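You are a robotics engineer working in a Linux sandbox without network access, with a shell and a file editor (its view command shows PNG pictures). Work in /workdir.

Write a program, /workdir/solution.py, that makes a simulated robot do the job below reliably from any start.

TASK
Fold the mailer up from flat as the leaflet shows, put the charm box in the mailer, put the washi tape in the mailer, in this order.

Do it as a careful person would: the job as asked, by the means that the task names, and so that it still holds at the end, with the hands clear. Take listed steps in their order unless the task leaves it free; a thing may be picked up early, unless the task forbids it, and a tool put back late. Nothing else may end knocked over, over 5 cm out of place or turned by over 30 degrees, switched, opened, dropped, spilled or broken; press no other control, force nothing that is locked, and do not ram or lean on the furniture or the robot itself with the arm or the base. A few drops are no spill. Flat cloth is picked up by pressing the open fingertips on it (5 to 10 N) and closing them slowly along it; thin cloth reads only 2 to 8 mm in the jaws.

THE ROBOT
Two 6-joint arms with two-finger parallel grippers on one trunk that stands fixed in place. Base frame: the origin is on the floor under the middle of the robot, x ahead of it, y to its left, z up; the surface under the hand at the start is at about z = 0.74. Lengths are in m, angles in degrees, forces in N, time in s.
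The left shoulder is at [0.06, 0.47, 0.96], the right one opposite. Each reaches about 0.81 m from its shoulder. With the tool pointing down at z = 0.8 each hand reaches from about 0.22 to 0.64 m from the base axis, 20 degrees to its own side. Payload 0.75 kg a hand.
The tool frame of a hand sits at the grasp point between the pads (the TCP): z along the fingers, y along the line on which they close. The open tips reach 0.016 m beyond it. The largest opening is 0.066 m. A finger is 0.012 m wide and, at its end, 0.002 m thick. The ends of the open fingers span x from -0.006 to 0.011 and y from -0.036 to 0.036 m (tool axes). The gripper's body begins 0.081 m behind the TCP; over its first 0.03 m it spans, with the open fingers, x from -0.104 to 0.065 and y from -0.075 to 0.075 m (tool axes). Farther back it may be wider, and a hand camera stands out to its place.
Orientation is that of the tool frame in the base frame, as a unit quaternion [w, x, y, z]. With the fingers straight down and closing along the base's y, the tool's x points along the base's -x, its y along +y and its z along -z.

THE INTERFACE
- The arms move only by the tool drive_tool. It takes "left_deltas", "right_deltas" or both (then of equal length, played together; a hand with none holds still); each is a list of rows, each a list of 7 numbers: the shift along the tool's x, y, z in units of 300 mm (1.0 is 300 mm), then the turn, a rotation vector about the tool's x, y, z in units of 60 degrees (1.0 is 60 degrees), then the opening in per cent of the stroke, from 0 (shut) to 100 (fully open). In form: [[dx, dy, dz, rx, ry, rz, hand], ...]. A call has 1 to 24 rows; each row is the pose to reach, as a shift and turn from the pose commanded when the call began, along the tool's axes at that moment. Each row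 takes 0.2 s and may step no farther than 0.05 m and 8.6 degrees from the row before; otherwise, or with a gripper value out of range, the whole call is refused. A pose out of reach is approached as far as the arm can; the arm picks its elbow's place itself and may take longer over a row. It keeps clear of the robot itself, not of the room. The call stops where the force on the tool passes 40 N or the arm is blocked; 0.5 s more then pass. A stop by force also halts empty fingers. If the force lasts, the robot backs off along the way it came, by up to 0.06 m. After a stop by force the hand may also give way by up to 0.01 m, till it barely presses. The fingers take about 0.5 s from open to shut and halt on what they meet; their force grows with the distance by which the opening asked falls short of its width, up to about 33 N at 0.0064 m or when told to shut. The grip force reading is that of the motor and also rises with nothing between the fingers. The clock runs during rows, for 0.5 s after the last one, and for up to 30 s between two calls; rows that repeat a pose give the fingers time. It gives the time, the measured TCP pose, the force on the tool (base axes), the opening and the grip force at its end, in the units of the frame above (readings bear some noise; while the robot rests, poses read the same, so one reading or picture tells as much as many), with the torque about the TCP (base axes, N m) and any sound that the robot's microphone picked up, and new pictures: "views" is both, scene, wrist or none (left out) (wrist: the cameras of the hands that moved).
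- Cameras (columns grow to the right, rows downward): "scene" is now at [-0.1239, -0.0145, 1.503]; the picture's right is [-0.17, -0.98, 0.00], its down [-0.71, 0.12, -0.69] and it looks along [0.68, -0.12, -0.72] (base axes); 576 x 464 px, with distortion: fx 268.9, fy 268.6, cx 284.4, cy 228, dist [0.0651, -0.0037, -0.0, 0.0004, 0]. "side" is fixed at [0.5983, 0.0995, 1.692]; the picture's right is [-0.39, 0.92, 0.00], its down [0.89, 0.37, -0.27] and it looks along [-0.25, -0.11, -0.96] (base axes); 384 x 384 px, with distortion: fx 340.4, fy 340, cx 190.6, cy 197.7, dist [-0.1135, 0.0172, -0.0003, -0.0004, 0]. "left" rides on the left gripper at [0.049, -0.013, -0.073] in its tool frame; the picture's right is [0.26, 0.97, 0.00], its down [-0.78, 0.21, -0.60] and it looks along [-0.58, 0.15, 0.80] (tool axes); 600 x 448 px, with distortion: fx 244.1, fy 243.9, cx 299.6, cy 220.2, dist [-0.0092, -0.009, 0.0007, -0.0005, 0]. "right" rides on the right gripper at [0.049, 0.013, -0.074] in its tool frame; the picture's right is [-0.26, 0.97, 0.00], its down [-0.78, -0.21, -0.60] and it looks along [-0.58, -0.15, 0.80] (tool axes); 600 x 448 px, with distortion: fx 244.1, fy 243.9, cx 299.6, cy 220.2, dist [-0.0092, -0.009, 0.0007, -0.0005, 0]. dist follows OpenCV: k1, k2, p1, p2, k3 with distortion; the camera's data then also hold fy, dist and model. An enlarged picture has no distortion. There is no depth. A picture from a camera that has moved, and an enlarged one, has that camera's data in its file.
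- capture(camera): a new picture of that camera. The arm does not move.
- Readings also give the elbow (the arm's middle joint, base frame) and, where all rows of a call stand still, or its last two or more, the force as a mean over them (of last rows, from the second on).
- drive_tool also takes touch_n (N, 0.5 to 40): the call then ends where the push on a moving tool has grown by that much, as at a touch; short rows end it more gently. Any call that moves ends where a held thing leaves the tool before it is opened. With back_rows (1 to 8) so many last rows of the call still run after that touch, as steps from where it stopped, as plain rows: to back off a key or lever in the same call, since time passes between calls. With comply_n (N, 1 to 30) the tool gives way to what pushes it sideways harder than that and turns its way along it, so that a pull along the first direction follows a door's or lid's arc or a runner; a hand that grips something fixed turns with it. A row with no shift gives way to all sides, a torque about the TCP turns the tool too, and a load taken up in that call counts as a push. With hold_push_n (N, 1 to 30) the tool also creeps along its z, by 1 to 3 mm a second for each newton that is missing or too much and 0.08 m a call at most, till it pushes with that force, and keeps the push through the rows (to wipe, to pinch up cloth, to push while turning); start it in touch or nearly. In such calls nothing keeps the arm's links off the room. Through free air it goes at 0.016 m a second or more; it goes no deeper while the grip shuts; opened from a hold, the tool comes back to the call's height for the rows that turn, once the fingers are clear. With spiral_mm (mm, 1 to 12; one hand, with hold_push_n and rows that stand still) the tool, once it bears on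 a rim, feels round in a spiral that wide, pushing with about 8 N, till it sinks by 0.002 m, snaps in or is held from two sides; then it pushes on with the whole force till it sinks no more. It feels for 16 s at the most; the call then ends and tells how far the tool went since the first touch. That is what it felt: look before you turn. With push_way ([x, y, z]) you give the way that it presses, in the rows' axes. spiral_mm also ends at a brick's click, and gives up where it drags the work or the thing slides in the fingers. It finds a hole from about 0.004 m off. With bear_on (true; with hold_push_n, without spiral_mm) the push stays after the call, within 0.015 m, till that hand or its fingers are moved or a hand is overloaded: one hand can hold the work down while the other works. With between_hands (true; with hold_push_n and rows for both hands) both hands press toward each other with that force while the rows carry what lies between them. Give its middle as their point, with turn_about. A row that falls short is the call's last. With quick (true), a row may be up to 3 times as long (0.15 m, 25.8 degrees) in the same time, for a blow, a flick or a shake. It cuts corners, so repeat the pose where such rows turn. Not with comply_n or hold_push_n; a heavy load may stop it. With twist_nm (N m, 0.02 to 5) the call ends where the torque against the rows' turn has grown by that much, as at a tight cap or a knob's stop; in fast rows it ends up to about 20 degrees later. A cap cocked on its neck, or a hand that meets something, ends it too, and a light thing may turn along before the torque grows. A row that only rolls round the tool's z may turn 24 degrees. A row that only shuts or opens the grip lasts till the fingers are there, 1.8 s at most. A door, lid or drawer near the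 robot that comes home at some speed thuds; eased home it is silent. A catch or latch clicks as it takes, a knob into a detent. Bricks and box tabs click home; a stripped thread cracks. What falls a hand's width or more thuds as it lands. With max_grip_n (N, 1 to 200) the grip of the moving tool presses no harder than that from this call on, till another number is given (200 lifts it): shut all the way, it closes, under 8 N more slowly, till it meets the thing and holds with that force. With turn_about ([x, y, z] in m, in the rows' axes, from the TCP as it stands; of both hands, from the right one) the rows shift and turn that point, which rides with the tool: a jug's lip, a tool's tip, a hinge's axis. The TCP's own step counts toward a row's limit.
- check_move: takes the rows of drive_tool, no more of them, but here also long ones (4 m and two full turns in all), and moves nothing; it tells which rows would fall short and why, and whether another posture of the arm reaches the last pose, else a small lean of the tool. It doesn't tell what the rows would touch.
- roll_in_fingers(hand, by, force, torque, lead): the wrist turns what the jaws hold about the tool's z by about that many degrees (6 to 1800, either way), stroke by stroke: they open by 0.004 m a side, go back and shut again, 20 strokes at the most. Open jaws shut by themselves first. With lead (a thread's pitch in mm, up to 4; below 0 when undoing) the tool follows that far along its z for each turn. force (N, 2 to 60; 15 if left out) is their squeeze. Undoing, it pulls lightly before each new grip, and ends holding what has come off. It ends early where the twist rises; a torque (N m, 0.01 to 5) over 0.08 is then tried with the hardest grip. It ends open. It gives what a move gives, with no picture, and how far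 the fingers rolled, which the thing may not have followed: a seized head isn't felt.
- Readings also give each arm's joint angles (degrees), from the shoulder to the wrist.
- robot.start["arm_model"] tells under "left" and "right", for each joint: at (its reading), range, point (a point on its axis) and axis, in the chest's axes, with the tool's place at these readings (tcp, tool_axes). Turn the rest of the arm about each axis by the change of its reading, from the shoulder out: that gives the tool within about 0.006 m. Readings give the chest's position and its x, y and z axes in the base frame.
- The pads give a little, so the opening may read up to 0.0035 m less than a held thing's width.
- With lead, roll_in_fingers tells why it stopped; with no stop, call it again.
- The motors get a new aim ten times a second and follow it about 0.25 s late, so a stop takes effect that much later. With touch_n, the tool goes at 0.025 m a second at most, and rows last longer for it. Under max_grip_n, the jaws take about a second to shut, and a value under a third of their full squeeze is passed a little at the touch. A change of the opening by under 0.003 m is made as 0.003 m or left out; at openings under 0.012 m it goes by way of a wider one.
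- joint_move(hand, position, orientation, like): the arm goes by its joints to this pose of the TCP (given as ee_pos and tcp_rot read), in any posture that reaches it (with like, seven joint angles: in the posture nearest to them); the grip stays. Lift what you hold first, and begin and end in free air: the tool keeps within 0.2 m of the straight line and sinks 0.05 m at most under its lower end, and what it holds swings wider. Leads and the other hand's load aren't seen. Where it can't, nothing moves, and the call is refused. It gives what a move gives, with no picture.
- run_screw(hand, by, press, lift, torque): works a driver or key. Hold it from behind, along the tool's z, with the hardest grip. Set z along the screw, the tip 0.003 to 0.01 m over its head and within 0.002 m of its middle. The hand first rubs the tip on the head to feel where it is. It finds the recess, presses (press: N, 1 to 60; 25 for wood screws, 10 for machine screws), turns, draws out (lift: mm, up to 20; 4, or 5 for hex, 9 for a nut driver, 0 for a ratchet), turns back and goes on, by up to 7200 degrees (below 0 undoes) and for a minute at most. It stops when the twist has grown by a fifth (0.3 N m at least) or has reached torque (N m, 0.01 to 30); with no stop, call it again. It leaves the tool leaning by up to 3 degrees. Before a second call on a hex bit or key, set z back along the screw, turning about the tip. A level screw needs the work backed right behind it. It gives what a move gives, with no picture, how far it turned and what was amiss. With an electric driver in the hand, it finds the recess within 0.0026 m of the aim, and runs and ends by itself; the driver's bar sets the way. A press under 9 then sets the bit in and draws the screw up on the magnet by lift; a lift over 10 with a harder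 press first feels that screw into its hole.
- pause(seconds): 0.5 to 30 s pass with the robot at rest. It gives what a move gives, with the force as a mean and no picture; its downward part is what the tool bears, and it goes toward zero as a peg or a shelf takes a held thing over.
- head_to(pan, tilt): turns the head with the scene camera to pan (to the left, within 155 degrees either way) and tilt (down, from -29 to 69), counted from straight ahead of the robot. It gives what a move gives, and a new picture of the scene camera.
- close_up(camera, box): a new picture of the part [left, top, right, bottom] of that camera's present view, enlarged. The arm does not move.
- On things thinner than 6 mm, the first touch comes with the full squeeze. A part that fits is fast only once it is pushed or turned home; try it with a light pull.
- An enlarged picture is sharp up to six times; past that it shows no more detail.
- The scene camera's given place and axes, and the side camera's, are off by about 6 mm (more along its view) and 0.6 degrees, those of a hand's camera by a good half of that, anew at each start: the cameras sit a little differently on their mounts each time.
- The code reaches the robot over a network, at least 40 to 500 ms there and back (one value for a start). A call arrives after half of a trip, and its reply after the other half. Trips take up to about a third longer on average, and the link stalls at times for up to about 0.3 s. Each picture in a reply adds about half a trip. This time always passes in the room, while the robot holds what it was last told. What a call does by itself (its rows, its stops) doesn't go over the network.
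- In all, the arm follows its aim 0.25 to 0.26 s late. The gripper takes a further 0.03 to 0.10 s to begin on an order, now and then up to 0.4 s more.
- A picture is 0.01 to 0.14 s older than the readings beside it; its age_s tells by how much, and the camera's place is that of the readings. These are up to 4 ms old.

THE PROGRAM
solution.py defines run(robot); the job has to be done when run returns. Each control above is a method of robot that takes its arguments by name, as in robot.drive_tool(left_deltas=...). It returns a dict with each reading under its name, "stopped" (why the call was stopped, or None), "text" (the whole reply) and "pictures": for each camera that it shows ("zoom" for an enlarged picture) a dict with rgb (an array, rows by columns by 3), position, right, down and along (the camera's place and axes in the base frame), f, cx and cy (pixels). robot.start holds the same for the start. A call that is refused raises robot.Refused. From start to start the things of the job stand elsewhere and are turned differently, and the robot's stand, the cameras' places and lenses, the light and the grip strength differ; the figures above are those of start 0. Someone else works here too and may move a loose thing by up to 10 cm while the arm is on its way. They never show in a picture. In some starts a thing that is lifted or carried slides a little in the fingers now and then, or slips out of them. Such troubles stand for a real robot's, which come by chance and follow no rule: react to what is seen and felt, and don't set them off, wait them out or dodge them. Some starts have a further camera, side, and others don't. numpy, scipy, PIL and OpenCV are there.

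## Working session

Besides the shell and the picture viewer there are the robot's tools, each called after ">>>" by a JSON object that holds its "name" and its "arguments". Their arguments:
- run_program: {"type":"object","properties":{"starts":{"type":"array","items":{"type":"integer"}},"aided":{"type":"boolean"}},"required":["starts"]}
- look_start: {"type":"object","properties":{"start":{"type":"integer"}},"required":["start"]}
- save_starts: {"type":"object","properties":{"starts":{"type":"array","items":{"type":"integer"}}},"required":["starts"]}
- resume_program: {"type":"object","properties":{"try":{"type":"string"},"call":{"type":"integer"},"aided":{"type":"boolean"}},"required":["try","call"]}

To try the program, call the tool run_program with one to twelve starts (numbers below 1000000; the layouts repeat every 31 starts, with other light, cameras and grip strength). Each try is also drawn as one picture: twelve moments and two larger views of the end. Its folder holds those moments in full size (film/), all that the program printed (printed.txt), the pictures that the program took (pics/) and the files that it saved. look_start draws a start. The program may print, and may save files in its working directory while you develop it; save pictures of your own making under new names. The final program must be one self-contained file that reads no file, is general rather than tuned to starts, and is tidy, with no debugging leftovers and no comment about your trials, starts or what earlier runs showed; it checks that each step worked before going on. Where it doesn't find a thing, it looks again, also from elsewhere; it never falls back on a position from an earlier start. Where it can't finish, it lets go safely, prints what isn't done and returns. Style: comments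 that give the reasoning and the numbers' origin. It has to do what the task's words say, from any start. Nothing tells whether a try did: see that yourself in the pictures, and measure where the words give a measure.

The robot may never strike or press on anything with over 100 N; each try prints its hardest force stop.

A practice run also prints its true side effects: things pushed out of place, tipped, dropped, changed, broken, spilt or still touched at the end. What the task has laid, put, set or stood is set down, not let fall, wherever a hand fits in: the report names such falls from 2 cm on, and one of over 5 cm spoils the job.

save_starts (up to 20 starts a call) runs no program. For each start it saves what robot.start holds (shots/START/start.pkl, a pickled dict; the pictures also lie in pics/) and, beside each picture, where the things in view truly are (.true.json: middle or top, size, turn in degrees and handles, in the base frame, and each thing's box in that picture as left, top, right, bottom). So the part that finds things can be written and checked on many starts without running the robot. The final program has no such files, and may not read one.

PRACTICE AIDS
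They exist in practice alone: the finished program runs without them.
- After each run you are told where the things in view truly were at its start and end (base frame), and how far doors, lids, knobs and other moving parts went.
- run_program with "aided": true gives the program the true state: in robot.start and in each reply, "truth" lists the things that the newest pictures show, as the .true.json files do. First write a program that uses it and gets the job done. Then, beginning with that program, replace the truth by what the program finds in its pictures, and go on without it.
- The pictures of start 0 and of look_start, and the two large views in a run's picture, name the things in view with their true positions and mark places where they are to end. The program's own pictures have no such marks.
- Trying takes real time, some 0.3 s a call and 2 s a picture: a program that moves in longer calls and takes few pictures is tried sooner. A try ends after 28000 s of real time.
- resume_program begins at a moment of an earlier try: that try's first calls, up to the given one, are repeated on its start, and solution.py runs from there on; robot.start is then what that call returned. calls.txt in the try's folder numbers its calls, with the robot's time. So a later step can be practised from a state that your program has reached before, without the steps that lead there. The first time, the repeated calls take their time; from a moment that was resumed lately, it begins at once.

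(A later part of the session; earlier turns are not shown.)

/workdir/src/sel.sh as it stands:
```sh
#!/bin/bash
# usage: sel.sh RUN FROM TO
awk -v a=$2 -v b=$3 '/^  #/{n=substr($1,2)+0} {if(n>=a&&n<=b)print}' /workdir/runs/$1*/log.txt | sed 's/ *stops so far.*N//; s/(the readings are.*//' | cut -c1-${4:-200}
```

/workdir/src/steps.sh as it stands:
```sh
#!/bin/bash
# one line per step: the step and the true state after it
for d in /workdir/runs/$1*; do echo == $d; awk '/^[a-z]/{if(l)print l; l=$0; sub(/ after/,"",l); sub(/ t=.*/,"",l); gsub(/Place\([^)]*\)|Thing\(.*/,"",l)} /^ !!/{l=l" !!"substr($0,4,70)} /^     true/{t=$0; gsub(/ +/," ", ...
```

>>> {"name": "run_program", "arguments": {"starts": [0,1,5,9], "aided": true}}

```text
start 0: the program ran to its end; ended at 724 s after 323 calls; force stops 0; side effects: none; picture: runs/058_start0/film.png
truly, at the start (base frame, m): mailer middle [0.406, 0.003, 0.741], turned -105.0 degrees; charm box middle [0.522, 0.284, 0.753], turned 86.0 degrees; mailer inside top [0.41, 0.002, 0.743], turned -105.0 degrees; washi tape middle [0.509, -0.24, 0.75], turned 11.0 degrees; mailer right wall top middle [0.36, -0.165, 0.741], turned to 0.0 degrees (shut 90.0, open 0.0); mailer right outer wall middle [0.369, -0.132, 0.741], turned to 0.0 degrees (shut 90.0, open 0.0); mailer right inner wall middle [0.351, -0.198, 0.741], turned to 0.0 degrees (shut 90.0, open 0.0); mailer right back ear middle [0.464, -0.152, 0.741], turned to 0.0 degrees (shut 90.0, open 0.0); mailer right front ear middle [0.277, -0.101, 0.741], turned to 0.0 degrees (shut 90.0, open 0.0); mailer left front ear middle [0.348, 0.159, 0.741], turned to 0.0 degrees (shut 90.0, open 0.0); mailer front wall middle [0.312, 0.029, 0.741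], turned to 0.0 degrees (shut 90.0, open 0.0); mailer left outer wall middle [0.443, 0.138, 0.741], turned to 0.0 degrees (shut 90.0, open 0.0); mailer back wall middle [0.501, -0.023, 0.741], turned to 0.0 degrees (shut 90.0, open 0.0); mailer left wall top middle [0.452, 0.172, 0.741], turned to 0.0 degrees (shut 90.0, open 0.0); sequin pot middle [0.58, -0.28, 0.759], turned -90.0 degrees; mailer left inner wall middle [0.461, 0.205, 0.741], turned to 0.0 degrees (shut 90.0, open 0.0)
truly, at the end (base frame, m): mailer middle [0.465, 0.005, 0.741], turned -96.0 degrees; charm box middle [0.467, 0.032, 0.756], turned 84.0 degrees; mailer inside top [0.469, 0.005, 0.743], turned -96.0 degrees; washi tape middle [0.459, -0.032, 0.753], turned 64.0 degrees; mailer right wall top middle [0.454, -0.1, 0.805], turned to 80.2 degrees (shut 90.0, open 0.0); mailer left wall top middle [0.475, 0.11, 0.805], turned to 80.0 degrees (shut 90.0, open 0.0); mailer left front ear middle [0.438, 0.113, 0.772], turned to 89.6 degrees (shut 90.0, open 0.0); mailer right outer wall middle [0.454, -0.103, 0.773], turned to 89.6 degrees (shut 90.0, open 0.0); mailer right front ear middle [0.417, -0.096, 0.772], turned to 89.6 degrees (shut 90.0, open 0.0); mailer right inner wall middle [0.455, -0.096, 0.775], turned to 99.0 degrees (shut 90.0, open 0.0); mailer left outer wall middle [0.476, 0.113, 0.773], turned to 89.6 degrees (shut 90.0, open 0.0); mailer left inner wall middle [0.475, 0.106, 0.775], turned to 99.2 degrees (shut 90.0, open 0.0); mailer right back ear middle [0.491, -0.103, 0.772], turned to 89.6 degrees (shut 90.0, open 0.0); mailer left back ear middle [0.512, 0.106, 0.772], turned to 89.6 degrees (shut 90.0, open 0.0); sequin pot middle [0.58, -0.28, 0.759],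 turned -90.0 degrees; mailer front wall middle [0.398, 0.012, 0.773], turned to 89.1 degrees (shut 90.0, open 0.0)
truly, parts that move: mailer right wall top turns from 90 (shut) to 0 (open) degrees: 0 at the start, 0 to 99.5 on the way, 80.2 at the end; mailer right outer wall turns from 90 (shut) to 0 (open) degrees: 0 at the start, -0.1 to 90.4 on the way, 89.6 at the end; mailer right inner wall turns from 90 (shut) to 0 (open) degrees: 0 at the start, -1.6 to 109.1 on the way, 99 at the end; mailer right back ear turns from 90 (shut) to 0 (open) degrees: 0 at the start, -78.6 to 172 on the way, 89.6 at the end; mailer right front ear turns from 90 (shut) to 0 (open) degrees: 0 at the start, -77.3 to 172 on the way, 89.6 at the end; mailer left front ear turns from 90 (shut) to 0 (open) degrees: 0 at the start, -77.3 to 172 on the way, 89.6 at the end; mailer front wall turns from 90 (shut) to 0 (open) degrees: 0 at the start, 0 to 161.1 on the way, 89.1 at the end; mailer left outer wall turns from 90 (shut) to 0 (open) degrees: 0 at the start, -0.1 to 90.4 on the way, 89.6 at the end
The mailer is folded, and the charm box and the washi tape are in it.

start 1: the program ran to its end; ended at 745 s after 315 calls; force stops 1, the hardest at 40 N; side effects: none; picture: runs/058_start1/film.png
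truly, at the start (base frame, m): mailer middle [0.393, 0.08, 0.741], turned -123.0 degrees; charm box middle [0.369, 0.342, 0.753], turned 58.0 degrees; mailer inside top [0.396, 0.078, 0.743], turned -123.0 degrees; washi tape middle [0.318, -0.252, 0.75], turned 15.0 degrees; mailer right wall top middle [0.298, -0.067, 0.741], turned to 0.0 degrees (shut 90.0, open 0.0); mailer right back ear middle [0.401, -0.085, 0.741], turned to 0.0 degrees (shut 90.0, open 0.0); mailer right outer wall middle [0.317, -0.037, 0.741], turned to 0.0 degrees (shut 90.0, open 0.0); mailer left front ear middle [0.385, 0.246, 0.741], turned to 0.0 degrees (shut 90.0, open 0.0); mailer right inner wall middle [0.279, -0.095, 0.741], turned to 0.0 degrees (shut 90.0, open 0.0); mailer left wall top middle [0.488, 0.227, 0.741], turned to 0.0 degrees (shut 90.0, open 0.0); mailer left outer wall middle [0.469, 0.198, 0.741], turned to 0.0 degrees (shut 90.0, open 0.0); mailer left inner wall middle [0.506, 0.256, 0.741], turned to 0.0 degrees (shut 90.0, open 0.0); mailer right front ear middle [0.238, 0.02, 0.741], turned to 0.0 degrees (shut 90.0, open 0.0); mailer back wall middle [0.475, 0.027, 0.741], turned to 0.0 degrees (shut 90.0, open 0.0); mailer left back ear middle [0.547, 0.141, 0.741], turned to 0.0 degrees (shut 90.0, open 0.0); mailer front wall middle [0.31, 0.134, 0.741], turned to 0.0 degrees (shut 90.0, open 0.0)
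truly, at the end (base frame, m): mailer middle [0.471, 0.01, 0.741], turned -95.0 degrees; charm box middle [0.473, 0.037, 0.756], turned 85.0 degrees; mailer inside top [0.475, 0.01, 0.743], turned -95.0 degrees; washi tape middle [0.469, -0.029, 0.753], turned 57.0 degrees; mailer left wall top middle [0.48, 0.115, 0.805], turned to 80.2 degrees (shut 90.0, open 0.0); mailer right wall top middle [0.462, -0.094, 0.805], turned to 80.8 degrees (shut 90.0, open 0.0); mailer left front ear middle [0.443, 0.118, 0.772], turned to 89.6 degrees (shut 90.0, open 0.0); sequin pot middle [0.53, -0.28, 0.759], turned -90.0 degrees; mailer left outer wall middle [0.481, 0.119, 0.773], turned to 89.6 degrees (shut 90.0, open 0.0); mailer right outer wall middle [0.462, -0.098, 0.773], turned to 89.6 degrees (shut 90.0, open 0.0); mailer right front ear middle [0.425, -0.091, 0.772], turned to 89.6 degrees (shut 90.0, open 0.0); mailer left inner wall middle [0.48, 0.111, 0.775], turned to 99.1 degrees (shut 90.0, open 0.0); mailer right inner wall middle [0.462, -0.091, 0.775], turned to 98.4 degrees (shut 90.0, open 0.0); mailer right back ear middle [0.499, -0.098, 0.772], turned to 89.6 degrees (shut 90.0, open 0.0); mailer left back ear middle [0.517, 0.112, 0.772], turned to 89.6 degrees (shut 90.0, open 0.0); mailer front wall middle [0.404, 0.016, 0.773], turned to 89.2 degrees (shut 90.0, open 0.0)
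truly, parts that move: mailer right wall top turns from 90 (shut) to 0 (open) degrees: 0 at the start, 0 to 99.4 on the way, 80.8 at the end; mailer right back ear turns from 90 (shut) to 0 (open) degrees: 0 at the start, -76 to 172 on the way, 89.6 at the end; mailer right outer wall turns from 90 (shut) to 0 (open) degrees: 0 at the start, -0.1 to 90.4 on the way, 89.6 at the end; mailer left front ear turns from 90 (shut) to 0 (open) degrees: 0 at the start, -76.9 to 172 on the way, 89.6 at the end; mailer right inner wall turns from 90 (shut) to 0 (open) degrees: 0 at the start, 0 to 107.9 on the way, 98.4 at the end; mailer left wall top turns from 90 (shut) to 0 (open) degrees: 0 at the start, 0 to 99.1 on the way, 80.2 at the end; mailer left outer wall turns from 90 (shut) to 0 (open) degrees: 0 at the start, -0.1 to 90.4 on the way, 89.6 at the end; mailer left inner wall turns from 90 (shut) to 0 (open) degrees: 0 at the start, -0.1 to 109.5 on the way, 99.1 at the end
fold_wall: stopped in row 10 (right hand): the force on the tool passed its limit at 40 N (the readings are from after the stop); the commanded pose is now the measured one
The mailer is folded, and the charm box and the washi tape are in it.

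start 5: the program ran to its end; ended at 936 s after 358 calls; force stops 1, the hardest at 40 N; side effects: none; picture: runs/058_start5/film.png
truly, at the start (base frame, m): mailer middle [0.423, 0.023, 0.741], turned -113.0 degrees; charm box middle [0.454, 0.321, 0.753], turned -153.0 degrees; mailer inside top [0.427, 0.022, 0.743], turned -113.0 degrees; washi tape middle [0.354, -0.337, 0.75], turned -90.0 degrees; mailer left front ear middle [0.388, 0.186, 0.741], turned to 0.0 degrees (shut 90.0, open 0.0); mailer left wall top middle [0.492, 0.184, 0.741], turned to 0.0 degrees (shut 90.0, open 0.0); mailer left outer wall middle [0.479, 0.152, 0.741], turned to 0.0 degrees (shut 90.0, open 0.0); mailer left inner wall middle [0.506, 0.216, 0.741], turned to 0.0 degrees (shut 90.0, open 0.0); mailer front wall middle [0.333, 0.062, 0.741], turned to 0.0 degrees (shut 90.0, open 0.0); mailer right inner wall middle [0.34, -0.169, 0.741], turned to 0.0 degrees (shut 90.0, open 0.0); mailer right wall top middle [0.354, -0.137, 0.741], turned to 0.0 degrees (shut 90.0, open 0.0); mailer right outer wall middle [0.368, -0.105, 0.741], turned to 0.0 degrees (shut 90.0, open 0.0); mailer right front ear middle [0.281, -0.062, 0.741], turned to 0.0 degrees (shut 90.0, open 0.0); mailer left back ear middle [0.565, 0.109, 0.741], turned to 0.0 degrees (shut 90.0, open 0.0); mailer right back ear middle [0.459, -0.139, 0.741], turned to 0.0 degrees (shut 90.0, open 0.0); mailer back wall middle [0.513, -0.015, 0.741], turned to 0.0 degrees (shut 90.0, open 0.0)
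truly, at the end (base frame, m): mailer middle [0.448, -0.001, 0.741], turned -97.0 degrees; charm box middle [0.425, 0.394, 0.753], turned -153.0 degrees; mailer inside top [0.452, -0.001, 0.743], turned -97.0 degrees; washi tape middle [0.354, -0.337, 0.75], turned -90.0 degrees; mailer right inner wall middle [0.428, -0.169, 0.8], turned to 25.5 degrees (shut 90.0, open 0.0); mailer right wall top middle [0.428, -0.169, 0.766], turned to 46.3 degrees (shut 90.0, open 0.0); mailer left wall top middle [0.46, 0.104, 0.805], turned to 80.3 degrees (shut 90.0, open 0.0); mailer right front ear middle [0.4, -0.103, 0.771], turned to 85.6 degrees (shut 90.0, open 0.0); mailer left front ear middle [0.425, 0.108, 0.771], turned to 89.6 degrees (shut 90.0, open 0.0); mailer right outer wall middle [0.432, -0.138, 0.752], turned to 19.5 degrees (shut 90.0, open 0.0); mailer right back ear middle [0.472, -0.111, 0.771], turned to 85.6 degrees (shut 90.0, open 0.0); mailer left outer wall middle [0.461, 0.107, 0.773], turned to 89.6 degrees (shut 90.0, open 0.0); mailer left inner wall middle [0.46, 0.1, 0.775], turned to 99.0 degrees (shut 90.0, open 0.0); mailer left back ear middle [0.496, 0.099, 0.771], turned to 89.6 degrees (shut 90.0, open 0.0); sequin pot middle [0.58, -0.33, 0.759], turned -90.0 degrees; mailer front wall middle [0.383, 0.007, 0.773], turned to 91.0 degrees (shut 90.0, open 0.0)
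truly, parts that move: mailer left front ear turns from 90 (shut) to 0 (open) degrees: 0 at the start, -77.6 to 172 on the way, 89.6 at the end; mailer left wall top turns from 90 (shut) to 0 (open) degrees: 0 at the start, 0 to 98.8 on the way, 80.3 at the end; mailer left outer wall turns from 90 (shut) to 0 (open) degrees: 0 at the start, -0.1 to 90.3 on the way, 89.6 at the end; mailer left inner wall turns from 90 (shut) to 0 (open) degrees: 0 at the start, -0.1 to 110 on the way, 99 at the end; mailer front wall turns from 90 (shut) to 0 (open) degrees: 0 at the start, 0 to 161.2 on the way, 91 at the end; mailer right inner wall turns from 90 (shut) to 0 (open) degrees: 0 at the start, 0 to 57.8 on the way, 25.5 at the end; mailer right wall top turns from 90 (shut) to 0 (open) degrees: 0 at the start, 0 to 100.2 on the way, 46.3 at the end; mailer right outer wall turns from 90 (shut) to 0 (open) degrees: 0 at the start, -0.1 to 90.8 on the way, 19.5 at the end
roll_side_wall: stopped in row 13 (right hand): the force on the tool passed its limit at 40 N (the readings are from after the stop); the commanded pose is now the measured one
Stopped: 7 attempts to roll side wall have failed. Not done: fold the mailer, put the charm box in, put the washi tape in.

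start 9: the program ran to its end; ended at 779 s after 337 calls; force stops 1, the hardest at 40 N; side effects: none; picture: runs/058_start9/film.png
truly, at the start (base frame, m): mailer middle [0.437, 0.065, 0.741], turned 100.0 degrees; charm box middle [0.306, 0.335, 0.753], turned -137.0 degrees; mailer inside top [0.433, 0.064, 0.743], turned 100.0 degrees; washi tape middle [0.309, -0.369, 0.75], turned 48.0 degrees; mailer left back ear middle [0.365, -0.085, 0.741], turned to 0.0 degrees (shut 90.0, open 0.0); mailer left inner wall middle [0.474, -0.141, 0.741], turned to 0.0 degrees (shut 90.0, open 0.0); mailer left wall top middle [0.467, -0.107, 0.741], turned to 0.0 degrees (shut 90.0, open 0.0); mailer left outer wall middle [0.461, -0.073, 0.741], turned to 0.0 degrees (shut 90.0, open 0.0); mailer right back ear middle [0.318, 0.18, 0.741], turned to 0.0 degrees (shut 90.0, open 0.0); mailer right outer wall middle [0.412, 0.203, 0.741], turned to 0.0 degrees (shut 90.0, open 0.0); mailer right wall top middle [0.406, 0.237, 0.741], turned to 0.0 degrees (shut 90.0, open 0.0); mailer right inner wall middle [0.4, 0.271, 0.741], turned to 0.0 degrees (shut 90.0, open 0.0); sequin pot middle [0.53, -0.28, 0.759], turned -90.0 degrees; mailer left front ear middle [0.556, -0.051, 0.741], turned to 0.0 degrees (shut 90.0, open 0.0); mailer back wall middle [0.34, 0.047, 0.741], turned to 0.0 degrees (shut 90.0, open 0.0); mailer right front ear middle [0.508, 0.214, 0.741], turned to 0.0 degrees (shut 90.0, open 0.0)
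truly, at the end (base frame, m): mailer middle [0.461, 0.011, 0.741], turned 83.0 degrees; charm box middle [0.468, 0.037, 0.756], turned 173.0 degrees; mailer inside top [0.457, 0.012, 0.743], turned 83.0 degrees; washi tape middle [0.455, -0.027, 0.753], turned 111.0 degrees; mailer right wall top middle [0.473, 0.116, 0.805], turned to 80.1 degrees (shut 90.0, open 0.0); mailer left wall top middle [0.449, -0.093, 0.805], turned to 80.3 degrees (shut 90.0, open 0.0); mailer right back ear middle [0.436, 0.12, 0.772], turned to 89.6 degrees (shut 90.0, open 0.0); mailer right outer wall middle [0.473, 0.119, 0.773], turned to 89.6 degrees (shut 90.0, open 0.0); mailer right inner wall middle [0.473, 0.112, 0.775], turned to 99.1 degrees (shut 90.0, open 0.0); sequin pot middle [0.53, -0.28, 0.759], turned -90.0 degrees; mailer left outer wall middle [0.448, -0.097, 0.773], turned to 89.6 degrees (shut 90.0, open 0.0); mailer left back ear middle [0.412, -0.089, 0.772], turned to 89.6 degrees (shut 90.0, open 0.0); mailer left inner wall middle [0.449, -0.09, 0.775], turned to 98.9 degrees (shut 90.0, open 0.0); mailer left front ear middle [0.486, -0.098, 0.772], turned to 89.6 degrees (shut 90.0, open 0.0); mailer right front ear middle [0.51, 0.111, 0.772], turned to 89.6 degrees (shut 90.0, open 0.0); mailer back wall middle [0.394, 0.019, 0.773], turned to 89.2 degrees (shut 90.0, open 0.0)
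truly, parts that move: mailer left back ear turns from 90 (shut) to 0 (open) degrees: 0 at the start, -78.3 to 172 on the way, 89.6 at the end; mailer left inner wall turns from 90 (shut) to 0 (open) degrees: 0 at the start, -1.6 to 109.9 on the way, 98.9 at the end; mailer left wall top turns from 90 (shut) to 0 (open) degrees: 0 at the start, -0.6 to 99.5 on the way, 80.3 at the end; mailer left outer wall turns from 90 (shut) to 0 (open) degrees: 0 at the start, -0.1 to 90.4 on the way, 89.6 at the end; mailer right back ear turns from 90 (shut) to 0 (open) degrees: 0 at the start, -78.3 to 172 on the way, 89.6 at the end; mailer right outer wall turns from 90 (shut) to 0 (open) degrees: 0 at the start, -0.1 to 90.4 on the way, 89.6 at the end; mailer right wall top turns from 90 (shut) to 0 (open) degrees: 0 at the start, 0 to 99.1 on the way, 80.1 at the end; mailer right inner wall turns from 90 (shut) to 0 (open) degrees: 0 at the start, -0.1 to 109.5 on the way, 99.1 at the end
fold_wall: stopped in row 10 (right hand): the force on the tool passed its limit at 40 N (the readings are from after the stop); the commanded pose is now the measured one
carry: the fingers have missed the washi tape
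The mailer is folded, and the charm box and the washi tape are in it.
```

```bash
cd /workdir/src; ./steps.sh 058 | sed 's/\[Kind.*name=//; s/, width.*\]//' | cut -c1-130; cat /workdir/runs/058*/printed.txt
```

```text
== /workdir/runs/058_start0
make_room [] #23
carry [
carry [ -> 0 0 | 0 0 0 0 | 0 0 0 0
drag [, 0] #57 -> nan 0 | 0 0 0 0 | -0 -0 0 1
lift_ear [1, 0] #66 -> nan 0 | 20 0 0 0 | 0 0 0 1
crank_wall [1, 0] #76 -> 23 nan | 22 0 0 0 | 0 0 0 1
drag [, 0] #86 -> 23 nan | 22 0 0 0 | 0 -0 0 1
flatten_ear [1, 0] #95 -> 22 nan | 13 0 0 0 | -0 0 0 1
fold_wall [1, 0] #102 -> 86 nan | -35 -35 0 1 | 0 0 1 1
fold_wall [1, 1] #111 -> 93 nan | -41 -41 0 1 | 0 0 0 0
make_room [] #120 -> 93 nan | -41 -41 0 1 | 0 0 0 0
drag [, 0] #128 -> 93 nan | -41 -41 0 1 | 0 -0 0 1
lift_ear [-1, 0] #137 -> 93 nan | -41 -41 21 1 | 0 0 0 1
crank_wall [-1, 0] #148 -> 93 nan | -41 -41 22 1 | 0 0 0 1
flatten_ear [-1, 0] #158 -> 92 nan | -41 -41 9 1 | 0 0 0 0
fold_wall [-1, 0] #165 -> nan 88 | -41 -41 -38 -38 | 0 0 1 1
make_room [] #174 -> nan 88 | -41 -41 -38 -38 | 0 0 1 1
tuck_ear [1, 1, 0] #182 -> nan 88 | 91 -41 -38 -38 | 0 0 1 0
tuck_ear [-1, 1, 0] #193 -> nan 86 | 91 -41 92 -38 | 0 0 1 0
tuck_ear [1, -1, 0] #204 -> nan 86 | 91 92 92 -38 | 0 0 1 0
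tuck_ear [-1, -1, 0] #215 -> nan 86 | 91 92 92 91 | 0 0 1 0
lift_side_wall [1, 0] #226 -> nan 86 | 91 92 92 91 | 14 0 16 0
roll_side_wall [1, 0] #236 CLICK -> nan 88 | 90 92 90 91 | 90 0 179 0
lift_side_wall [-1, 0] #251 -> nan 88 | 90 91 90 91 | 90 0 179 1
lift_side_wall [-1, 1] #261 -> nan 88 | 90 91 90 91 | 90 18 179 11
roll_side_wall [-1, 0] #271 CLICK -> nan 89 | 90 90 90 90 | 90 90 179 179
pack 'charm box' #285
carry [
pack 'washi tape' #304
carry [
== /workdir/runs/058_start1
make_room [] #23
carry [ -> 0 0 | 0 0 0 0 | 0 0 0 0
drag [, 0] #44 -> nan 0 | 0 0 0 0 | -0 0 0 1
drag [, 1] #53 -> nan 0 | 0 0 0 0 | -0 -0 0 1
lift_ear [1, 0] #62 -> nan 0 | 20 0 0 0 | -0 0 0 1
crank_wall [1, 0] #71 -> 23 nan | 22 0 0 0 | -0 0 0 1
flatten_ear [1, 0] #81 -> 22 nan | 12 0 0 0 | 0 0 0 1
fold_wall [1, 0] #88 !! fold_wall: Blocked stopped in row 10 (right hand): the force on the t
withdraw [] #93 -> 79 nan | -4 -12 0 1 | 0 0 1 0
make_room [] #97 -> 79 nan | -4 -12 0 1 | 0 0 1 0
drag [, 0] #105 -> 78 nan | -4 -12 0 1 | -0 -0 1 1
fold_wall [1, 1] #114 -> 90 nan | -37 -37 0 1 | 0 0 1 1
make_room [] #123 -> 90 nan | -37 -37 0 1 | 0 0 1 1
drag [, 0] #131 -> 90 nan | -37 -37 0 1 | -0 -0 0 1
lift_ear [-1, 0] #140 -> 90 nan | -37 -37 22 1 | 0 0 0 1
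crank_wall [-1, 0] #151 -> 90 nan | -37 -37 22 1 | 0 0 0 1
flatten_ear [-1, 0] #161 -> 90 nan | -37 -37 10 1 | 0 0 0 1
fold_wall [-1, 0] #168 -> nan 88 | -37 -37 -38 -38 | 0 0 1 1
make_room [] #177 -> nan 88 | -37 -37 -38 -38 | 0 0 1 1
tuck_ear [1, 1, 0] #185 -> nan 88 | 91 -37 -38 -38 | 0 0 1 1
tuck_ear [-1, 1, 0] #196 -> nan 86 | 91 -37 92 -38 | -0 0 1 1
tuck_ear [1, -1, 0] #207 -> nan 86 | 91 92 92 -37 | 0 0 1 1
tuck_ear [-1, -1, 0] #218 -> nan 86 | 90 92 92 92 | 0 -0 1 1
lift_side_wall [1, 0] #229 -> nan 86 | 90 92 92 92 | 18 0 14 1
roll_side_wall [1, 0] #239 CLICK -> nan 88 | 90 92 90 92 | 90 0 179 1
lift_side_wall [-1, 0] #253 -> nan 88 | 90 92 90 91 | 90 20 179 9
roll_side_wall [-1, 0] #263 CLICK -> nan 89 | 90 90 90 90 | 90 90 179 179
pack 'charm box' #277
carry [
pack 'washi tape' #296
carry [
== /workdir/runs/058_start5
make_room [] #23
carry [ -> 0 0 | 0 0 0 0 | 0 0 0 0
drag [, 0] #44 -> nan 0 | 0 0 0 0 | -0 -0 0 1
drag [, 1] #53 -> nan 0 | 0 0 0 0 | -0 0 0 1
lift_ear [1, 0] #62 -> nan 0 | 18 0 0 0 | 0 0 0 1
crank_wall [1, 0] #71 -> 24 nan | 23 0 0 0 | -0 0 0 1
flatten_ear [1, 0] #81 -> 22 nan | 12 0 0 0 | 0 0 0 0
fold_wall [1, 0] #88 -> 87 nan | -34 -34 0 1 | 0 0 1 0
make_room [] #97 -> 87 nan | -34 -34 0 1 | 0 0 1 0
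drag [, 0] #105 -> 86 nan | -34 -34 0 1 | 0 -0 1 1
lift_ear [-1, 0] #114 -> 86 nan | -34 -34 19 1 | -0 0 1 1
crank_wall [-1, 0] #123 -> 86 nan | -34 -34 23 1 | 0 0 1 0
flatten_ear [-1, 0] #133 -> 86 nan | -34 -34 9 1 | 0 0 1 0
fold_wall [-1, 0] #140 -> nan 89 | -34 -34 -38 -38 | 0 0 1 0
make_room [] #149 -> nan 89 | -34 -34 -38 -38 | 0 0 1 0
tuck_ear [1, 1, 0] #157 -> nan 89 | 92 -34 -38 -38 | 0 0 1 0
tuck_ear [-1, 1, 0] #168 -> nan 87 | 92 -34 93 -38 | 0 0 1 0
tuck_ear [1, -1, 0] #179 -> nan 87 | 92 92 93 -38 | 0 0 1 0
tuck_ear [-1, -1, 0] #190 -> nan 87 | 92 92 93 92 | 0 0 1 0
lift_side_wall [1, 0] #201 -> nan 87 | 92 92 93 92 | 16 0 15 0
roll_side_wall [1, 0] #212 -> nan 87 | 90 92 90 92 | 90 0 179 0
lock_side_wall [1, 0] #227 CLICK -> nan 88 | 90 92 90 92 | 90 0 179 0
lift_side_wall [-1, 0] #238 -> nan 88 | 90 92 90 92 | 90 16 179 12
roll_side_wall [-1, 0] #248 !! roll_side_wall: Blocked stopped in row 13 (right hand): the force on 
withdraw [] #253 -> 88 88 | 90 92 90 92 | 90 49 179 38
make_room [] #257 -> nan 88 | 90 92 90 92 | 90 49 179 38
roll_side_wall [-1, 1] #265 -> 88 88 | 90 89 90 89 | 90 50 179 90
roll_side_wall [-1, 2] #280 -> 91 91 | 90 87 90 87 | 90 21 179 75
roll_side_wall [-1, 3] #295 -> nan 91 | 90 85 90 85 | 90 19 179 70
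roll_side_wall [-1, 4] #310 -> nan 91 | 90 85 90 85 | 90 19 179 72
roll_side_wall [-1, 5] #325 -> nan 90 | 90 87 90 86 | 90 21 179 71
roll_side_wall [-1, 6] #340 -> nan 91 | 90 86 90 86 | 90 20 179 72
withdraw [] #355
== /workdir/runs/058_start9
make_room [] #23
carry [ -> nan 0 | 0 0 0 0 | 0 0 0 0
drag [, 0] #44 -> nan 0 | 0 0 0 0 | 0 -0 0 0
lift_ear [1, 0] #53 -> nan 0 | 20 0 0 0 | 0 0 0 0
crank_wall [1, 0] #63 -> 24 nan | 22 0 0 0 | -0 0 0 0
flatten_ear [1, 0] #73 -> 22 nan | 13 0 0 0 | 0 0 0 0
fold_wall [1, 0] #80 !! fold_wall: Blocked stopped in row 10 (right hand): the force on the t
withdraw [] #85 -> 79 nan | -6 -13 0 1 | -0 -0 0 0
make_room [] #89 -> 79 nan | -6 -13 0 1 | -0 -0 0 0
drag [, 0] #97 -> 78 nan | -6 -13 0 1 | -0 -0 1 0
fold_wall [1, 1] #106 -> 90 nan | -37 -37 0 1 | 0 0 1 0
make_room [] #115 -> 90 nan | -37 -37 0 1 | 0 0 1 0
drag [, 0] #123 -> 89 nan | -37 -37 0 1 | 0 -0 0 0
lift_ear [-1, 0] #132 -> 89 nan | -37 -37 20 1 | -0 0 0 0
crank_wall [-1, 0] #141 -> 89 nan | -37 -37 22 1 | 0 0 0 0
flatten_ear [-1, 0] #151 -> 89 nan | -37 -37 9 1 | -0 0 0 0
fold_wall [-1, 0] #158 -> nan 90 | -37 -37 -39 -39 | 0 0 1 0
make_room [] #167 -> nan 90 | -37 -37 -39 -39 | 0 0 1 0
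tuck_ear [1, 1, 0] #175 -> nan 90 | 95 -37 -39 -39 | 0 0 1 0
tuck_ear [-1, 1, 0] #186 -> nan 88 | 95 -37 91 -39 | -0 0 1 0
tuck_ear [1, -1, 0] #197 -> 87 nan | 95 92 91 -39 | 0 0 1 0
tuck_ear [-1, -1, 0] #208 -> 87 nan | 95 92 91 92 | 0 0 1 0
lift_side_wall [1, 0] #219 -> nan 88 | 95 92 91 92 | 14 0 16 0
roll_side_wall [1, 0] #229 CLICK -> nan 88 | 90 92 90 92 | 90 0 179 0
lift_side_wall [-1, 0] #243 -> 88 nan | 90 92 90 91 | 90 1 179 -2
lift_side_wall [-1, 1] #252 -> 88 nan | 90 92 90 91 | 90 0 179 -0
lift_side_wall [-1, 2] #262 -> 88 nan | 90 92 90 91 | 90 19 179 9
roll_side_wall [-1, 0] #272 CLICK -> nan 89 | 90 90 90 90 | 90 90 179 179
pack 'charm box' #288
carry [
pack 'washi tape' #307
carry [ !! carry: Moved the fingers have missed the washi tape
withdraw [] #316
carry [
The mailer is folded, and the charm box and the washi tape are in it.
fold_wall: stopped in row 10 (right hand): the force on the tool passed its limit at 40 N (the readings are from after the stop); the commanded pose is now the measured one
The mailer is folded, and the charm box and the washi tape are in it.
roll_side_wall: stopped in row 13 (right hand): the force on the tool passed its limit at 40 N (the readings are from after the stop); the commanded pose is now the measured one
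Stopped: 7 attempts to roll side wall have failed. Not done: fold the mailer, put the charm box in, put the washi tape in.
fold_wall: stopped in row 10 (right hand): the force on the tool passed its limit at 40 N (the readings are from after the stop); the commanded pose is now the measured one
carry: the fingers have missed the washi tape
The mailer is folded, and the charm box and the washi tape are in it.
```

```bash
cd /workdir/src; ./sel.sh 058_start5 213 236 185 | grep -v "conf\|true"; ./sel.sh 058_start5 249 254 185| grep -v "conf\|true"; ./sel.sh 058_start5 266 278 185| grep -v "conf\|true"
```

```text
  #213 t=534 17r L(1 252 111) e(1 0 1) g0.0/23.6 F6 R(0 -46 110) e(0 -1 0) g0.0/22.9 F8  84 87 | 92 92 93 92 | 16 0 15 0 rim 14/0 @460,8,-7 
  #215 t=538 11r L(1 253 12) e(1 1 -0) g0.0/23.4 F5 R(-1 -44 3) e(-1 1 -0) g0.0/23.6 F19  84 87 | 92 92 93 92 | 16 0 15 0 rim 14/0 @460,8,-7 
  #216 t=541 14r L(2 94 104) e(2 2 1) g0.0/23.8 F7  84 87 | 92 92 93 92 | 86 0 30 0 rim 24/0 @460,8,-7 
  #217 t=545 14r L(3 93 21) e(3 -0 5) g29.5/1.5 F9  86 87 | 90 92 92 92 | 90 0 155 0 rim 99/0 @460,8,-7 
  #218 t=547 6r L(3 103 23) e(3 -2 9) g8.3/23.5 F4  86 87 | 90 92 90 92 | 90 0 180 0 rim 70/0 @461,7,-7 
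  #219 t=549 5r L(3 103 23) e(3 -2 9) g8.3/23.1 F10  86 87 | 90 92 90 92 | 90 0 180 0 rim 70/0 @460,7,-7 
  #220 t=550 4r L(3 103 23) e(3 -2 9) g8.3/23.5 F16  86 87 | 90 92 90 92 | 90 0 180 0 rim 70/0 @460,7,-7 
  #221 t=552 4r L(3 103 23) e(3 -2 9) g8.3/23.7 F21  86 87 | 90 92 90 92 | 90 0 180 0 rim 71/0 @460,7,-7 
  #222 t=554 4r L(3 103 23) e(3 -2 9) g8.3/23.3 F25  86 87 | 90 92 90 92 | 90 0 180 0 rim 72/0 @460,7,-7 
  #223 t=556 7r L(3 103 22) e(3 -2 8) g8.3/23.5 F4  86 87 | 90 92 90 92 | 90 0 180 0 rim 73/0 @460,7,-7 
  #224 t=559 9r L(-1 107 119) e(-1 2 -1) g65.9/0.1 F3  86 87 | 90 92 90 92 | 90 0 179 0 rim 74/0 @460,7,-7 
  #225 t=562 8r R(0 -44 121) e(0 1 1) g0.0/22.9 F3  86 87 | 90 92 90 92 | 90 0 179 0 rim 74/0 @460,6,-7 
  #226 t=566 19r L(-0 197 140) e(-0 -3 0) g65.9/0.0 F8 R(-0 -199 139) e(-0 1 -1) g65.9/0.1 F6  nan 87 | 90 92 90 92 | 90 0 179 0 rim 74/0 @460,6,-7 
 LOOK #227 (460.8 0.8 -7.6) wrong 0.000 cpu 4.8 err(1.1 -5.6 -0.4)
     est    86   86 |  93   91   96   92 |  91    0  184    0
lock_side_wall [1, 0] after #227 t=566.4
  #228 t=576 18r L(0 105 111) e(0 -0 1) g50.0/0.1 F10 R(1 -47 108) e(1 -2 -2) g0.0/25.9 F8  86 87 | 90 92 90 92 | 90 0 179 0 rim 74/0 @460,6,-7 
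  #230 t=580 11r L(-0 106 14) e(-0 1 -0) g50.0/0.1 F2 R(-1 -45 3) e(-1 -0 -0) g0.0/25.8 F19  86 87 | 90 92 90 92 | 90 0 179 0 rim 74/0 @460,6,-7 
  #231 t=583 8r L(-1 105 13) e(-1 -0 -1) g8.3/33.2 F4  86 87 | 90 92 90 92 | 90 0 180 0 rim 76/0 @460,6,-7 
  #232 t=584 5r L(-1 105 13) e(-1 -0 -1) g8.6/14.4 F16  86 87 | 90 92 90 92 | 90 0 180 0 rim 77/0 @460,6,-7 
  #233 t=586 4r L(-1 105 13) e(-1 -0 -1) g8.6/14.6 F20  87 87 | 90 92 90 92 | 90 0 180 0 rim 80/0 @460,6,-7  heard: click, click
  #234 t=588 4r L(-1 105 13) e(-1 -0 -1) g8.6/14.4 F5  87 88 | 90 92 90 92 | 90 0 180 0 rim 80/0 @460,6,-7 
  #235 t=590 9r L(-1 105 120) e(-1 -0 0) g65.5/0.0 F3  88 88 | 90 92 90 92 | 90 0 179 0 rim 80/0 @460,6,-7 
  #236 t=593 8r R(-0 -45 119) e(-0 0 -1) g0.0/26.2 F3  88 88 | 90 92 90 92 | 90 0 179 0 rim 80/0 @459,6,-7 
  #249 t=635 17r L(-1 46 110) e(-1 1 0) g0.0/23.9 F9 R(-3 -253 107) e(-3 -1 -3) g0.0/25.3 F1  88 88 | 90 92 90 92 | 90 16 179 12 rim 80/11 @459,6,-7 
  #251 t=638 11r L(-1 46 3) e(-1 1 0) g0.0/23.2 F20 R(1 -252 11) e(1 -0 -1) g0.0/25.6 F4  88 88 | 90 92 90 92 | 90 16 179 12 rim 80/11 @459,6,-7 
  #252 t=642 14r R(2 -94 103) e(2 -1 0) g0.0/25.8 F7  88 88 | 90 92 90 92 | 90 90 179 26 rim 80/20 @459,6,-7 
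  #253 t=645 14r R(8 -82 68) e(8 12 53) g47.2/0.4 F5  88 88 | 90 106 90 106 | 90 91 179 82 rim 80/72 @463,10,-5 stopped in row 13 (right hand): the force on the tool passed its limit at
 !! roll_side_wall: Blocked stopped in row 13 (right hand): the force on the tool passed its limit at 40 N 
withdraw [] after #253 t=645.3
  #254 t=648 7r R(7 -91 126) e(0 -2 -4) g59.4/0.2 F2  88 88 | 90 92 90 92 | 90 63 179 41 rim 80/39 @463,11,-6 
  #266 t=680 17r L(1 46 110) e(1 1 -0) g0.0/22.4 F9 R(-3 -251 108) e(-3 1 -2) g0.0/26.1 F2  88 88 | 90 92 90 92 | 90 49 179 38 rim 80/37 @463,14,-5 
  #268 t=684 11r L(-2 45 3) e(-2 0 0) g0.0/22.3 F24 R(2 -252 12) e(2 0 0) g0.0/25.8 F5  88 88 | 90 92 90 92 | 90 49 179 38 rim 80/37 @463,14,-5 
  #269 t=687 14r R(1 -93 104) e(1 -1 1) g0.0/25.8 F8  88 88 | 90 92 90 92 | 90 82 179 46 rim 80/43 @463,14,-5 
  #270 t=691 14r R(1 -74 37) e(1 20 22) g30.2/0.2 F12  88 88 | 90 90 90 90 | 90 90 179 154 rim 80/100 @463,14,-5 
  #271 t=693 6r R(-3 -89 27) e(-3 16 13) g0.0/22.8 F17  88 88 | 90 90 90 90 | 90 89 179 156 rim 80/98 @462,12,-6 
  #272 t=694 5r R(-3 -89 27) e(-3 16 13) g0.0/22.5 F15  88 88 | 90 90 90 90 | 90 89 179 156 rim 80/98 @462,12,-6 
  #273 t=696 4r R(-3 -89 27) e(-3 16 13) g0.0/22.7 F18  88 88 | 90 90 90 90 | 90 89 179 156 rim 80/99 @462,11,-6 
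  #274 t=698 4r R(-3 -89 26) e(-3 16 12) g0.0/22.8 F25  88 88 | 90 90 90 90 | 90 89 179 156 rim 80/99 @462,11,-6 
  #275 t=699 4r R(-4 -88 24) e(-4 17 10) g0.0/22.2 F27  88 88 | 90 90 90 90 | 90 89 179 156 rim 80/99 @462,11,-6 
  #276 t=702 7r R(-6 -90 25) e(-6 15 11) g0.0/22.3 F9  88 88 | 90 90 90 90 | 90 89 179 156 rim 80/98 @461,10,-6 
  #277 t=710 9r R(3 -107 122) e(3 -2 2) g65.5/0.0 F3  88 88 | 90 89 90 89 | 90 51 179 90 rim 80/58 @451,-7,-7 
  #278 t=712 8r L(-3 42 120) e(-3 -3 -0) g0.0/22.8 F4  88 88 | 90 89 90 89 | 90 50 179 90 rim 80/58 @451,-3,-7 
```

```bash
cd /workdir/src; ./sel.sh 058_start9 308 330 150 | sed 's/  *nan.*//; s/  *89 .*|.*//'; ./sel.sh 058_start9 81 86 185;  cat raw.py; python3 raw.py 058_start9 83 85
```

```text
  #308 t=733 1r L(-98 235 271) e(-2 0 1) g63.8/0.0 F3 R(-33 -261 275) e(1 1 5) g65.6/0.1 F5
 find #309 washi tape (310.3 -373.2 -87.1) edge=False true (309 -369 750) yaw 48.0 tilt 0
 find #310 washi tape (309.4 -373.4 -82.4) edge=False true (309 -369 750) yaw 48.0 tilt 0
 conf #311 (466.2 5.0 -7.2) wrong 0.091 cpu 0.0 err(5.4 -6.3 -0.6)
carry [Thing(kind=Kind(name='washi tape', width=0.044, thickness=0.02, is_round=True, coloured=0.02, tint=(-0.7, -0.03)), place=Place(x=np.float64(0.3
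  #313 t=737 7r R(-111 -396 126) e(-3 -1 -4) g65.6/0.1 F3
  #314 t=738 3r R(-110 -398 80) e(-2 -3 -5) g65.6/0.1 F3
 find #314 washi tape (308.3 -373.6 -85.2) edge=False true (309 -369 750) yaw 48.0 tilt 0
  #315 t=740 7r R(-112 -397 4) e(-3 -2 -2) g65.6/0.0 F3
  #316 t=746 7r R(-113 -397 3) e(-4 -2 -3) g0.0/8.3 F2
 !! carry: Moved the fingers have missed the washi tape
withdraw [] after #316 t=745.6
  #317 t=748 6r L(-100 241 312) e(-1 -2 1) g63.8/0.0 F3
  #318 t=751 13r R(-112 -397 131) e(1 0 1) g0.0/8.1 F3
  #319 t=753 7r L(-95 236 268) e(2 2 -2) g63.8/0.0 F3 R(-34 -258 267) e(-1 3 -3) g66.0/0.1 F5
 find #320 washi tape (395.1 -356.5 -82.4) edge=False true (395 -351 750) yaw 56.0 tilt 0
 find #321 washi tape (394.3 -355.9 -90.0) edge=False true (395 -351 750) yaw 56.0 tilt 0
 conf #322 (466.2 5.0 -7.2) wrong 0.091 cpu 0.0 err(5.4 -6.3 -0.6)
carry [Thing(kind=Kind(name='washi tape', width=0.044, thickness=0.02, is_round=True, coloured=0.02, tint=(-0.7, -0.03)), place=Place(x=np.float64(0.3
  #324 t=756 6r R(-26 -370 127) e(0 -3 -3) g66.0/0.1 F4
  #325 t=757 3r R(-25 -369 85) e(1 -2 -0) g66.0/0.0 F3
 find #325 washi tape (393.6 -356.1 -89.0) edge=False true (395 -351 750) yaw 56.0 tilt 0
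  #326 t=760 7r R(-28 -368 7) e(-1 -1 1) g66.0/0.1 F1
  #327 t=763 7r R(-28 -369 5) e(-2 -2 -1) g42.0/11.4 F5
  #328 t=765 5r R(-24 -366 99) e(3 1 5) g42.0/11.2 F4
  #329 t=768 13r R(-8 -43 97) e(-8 2 3) g42.0/11.3 F9
 conf #330 (466.2 5.0 -7.2) wrong 0.112 cpu 0.0 err(5.4 -6.4 -0.6)
  #81 t=168 17r L(118 40 115) e(-1 -0 0) g44.8/0.1 F12 R(-12 -49 110) e(3 1 0) g0.0/23.4 F3  22 0 | 13 0 nan 0 | 0 0 0 0 rim 0/0 @402,27,6 
 conf #82 (406.2 20.6 5.2) wrong 0.003 cpu 0.0 err(4.0 -6.2 -0.7)
  #83 t=171 11r L(119 40 11) e(0 0 -3) g44.8/0.3 F12 R(-16 -48 4) e(-1 2 1) g0.0/24.2 F18  16 0 | 13 0 0 0 | 0 0 0 0 rim 0/0 @403,27,6 
  #84 t=177 24r L(0 46 31) e(5 6 7) g45.2/1.8 F10 R(-16 -47 4) e(-1 3 1) g0.0/23.4 F24  148 0 | -33 -33 0 1 | 0 0 1 0 rim 1/0 @401,28,7 
  #85 t=180 14r L(5 44 34) e(10 4 10) g44.8/0.2 F4 R(-17 -44 6) e(-2 6 3) g0.0/0.0 F1  140 0 | -16 -16 0 1 | 0 1 1 0 rim 1/0 @400,29,8 stopped in row 10 (right hand): the force on the t
 !! fold_wall: Blocked stopped in row 10 (right hand): the force on the tool passed its limit at 40 N 
withdraw [] after #85 t=179.6
  #86 t=182 8r L(5 62 127) e(-1 1 -3) g56.8/0.0 F3  79 0 | -6 -13 0 1 | 0 0 0 0 rim 1/0 @385,32,17 
# usage: raw.py RUN a b
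exec(open('/workdir/src/off.py').read())
R=Run(sys.argv[1])
for n,name,k,r in R.calls:
    if int(sys.argv[2])<=n<=int(sys.argv[3]) and name=='drive_tool':
        print(n,*[f"{h[0]} F{r[h+'_force']} T{r[h+'_torque']} q{np.round(np.delete(r[h+'_joint angles'],2)).astype(int).tolist()}" for h in('left','right') if h+'_deltas' in k])
83 l F[-10.0, 6.3, 3.6] T[0.03, 0.0, 0.04] q[31, 64, 45, 29, 70, -62] r F[-2.2, 0.3, 18.0] T[0.22, 0.2, 0.0] q[45, 43, 93, 57, 27, -8]
84 l F[1.2, 3.5, 9.6] T[0.01, -0.43, 0.06] q[42, 37, 93, 29, 36, -65] r F[-4.0, -3.3, 23.7] T[0.11, 0.27, 0.02] q[45, 43, 93, 57, 26, -8]
85 l F[-1.7, 2.0, 3.0] T[-0.03, -0.13, 0.1] q[42, 38, 92, 29, 38, -65] r F[0.4, 0.5, 0.6] T[0.01, 0.07, 0.11] q[45, 43, 93, 57, 26, -8]
```

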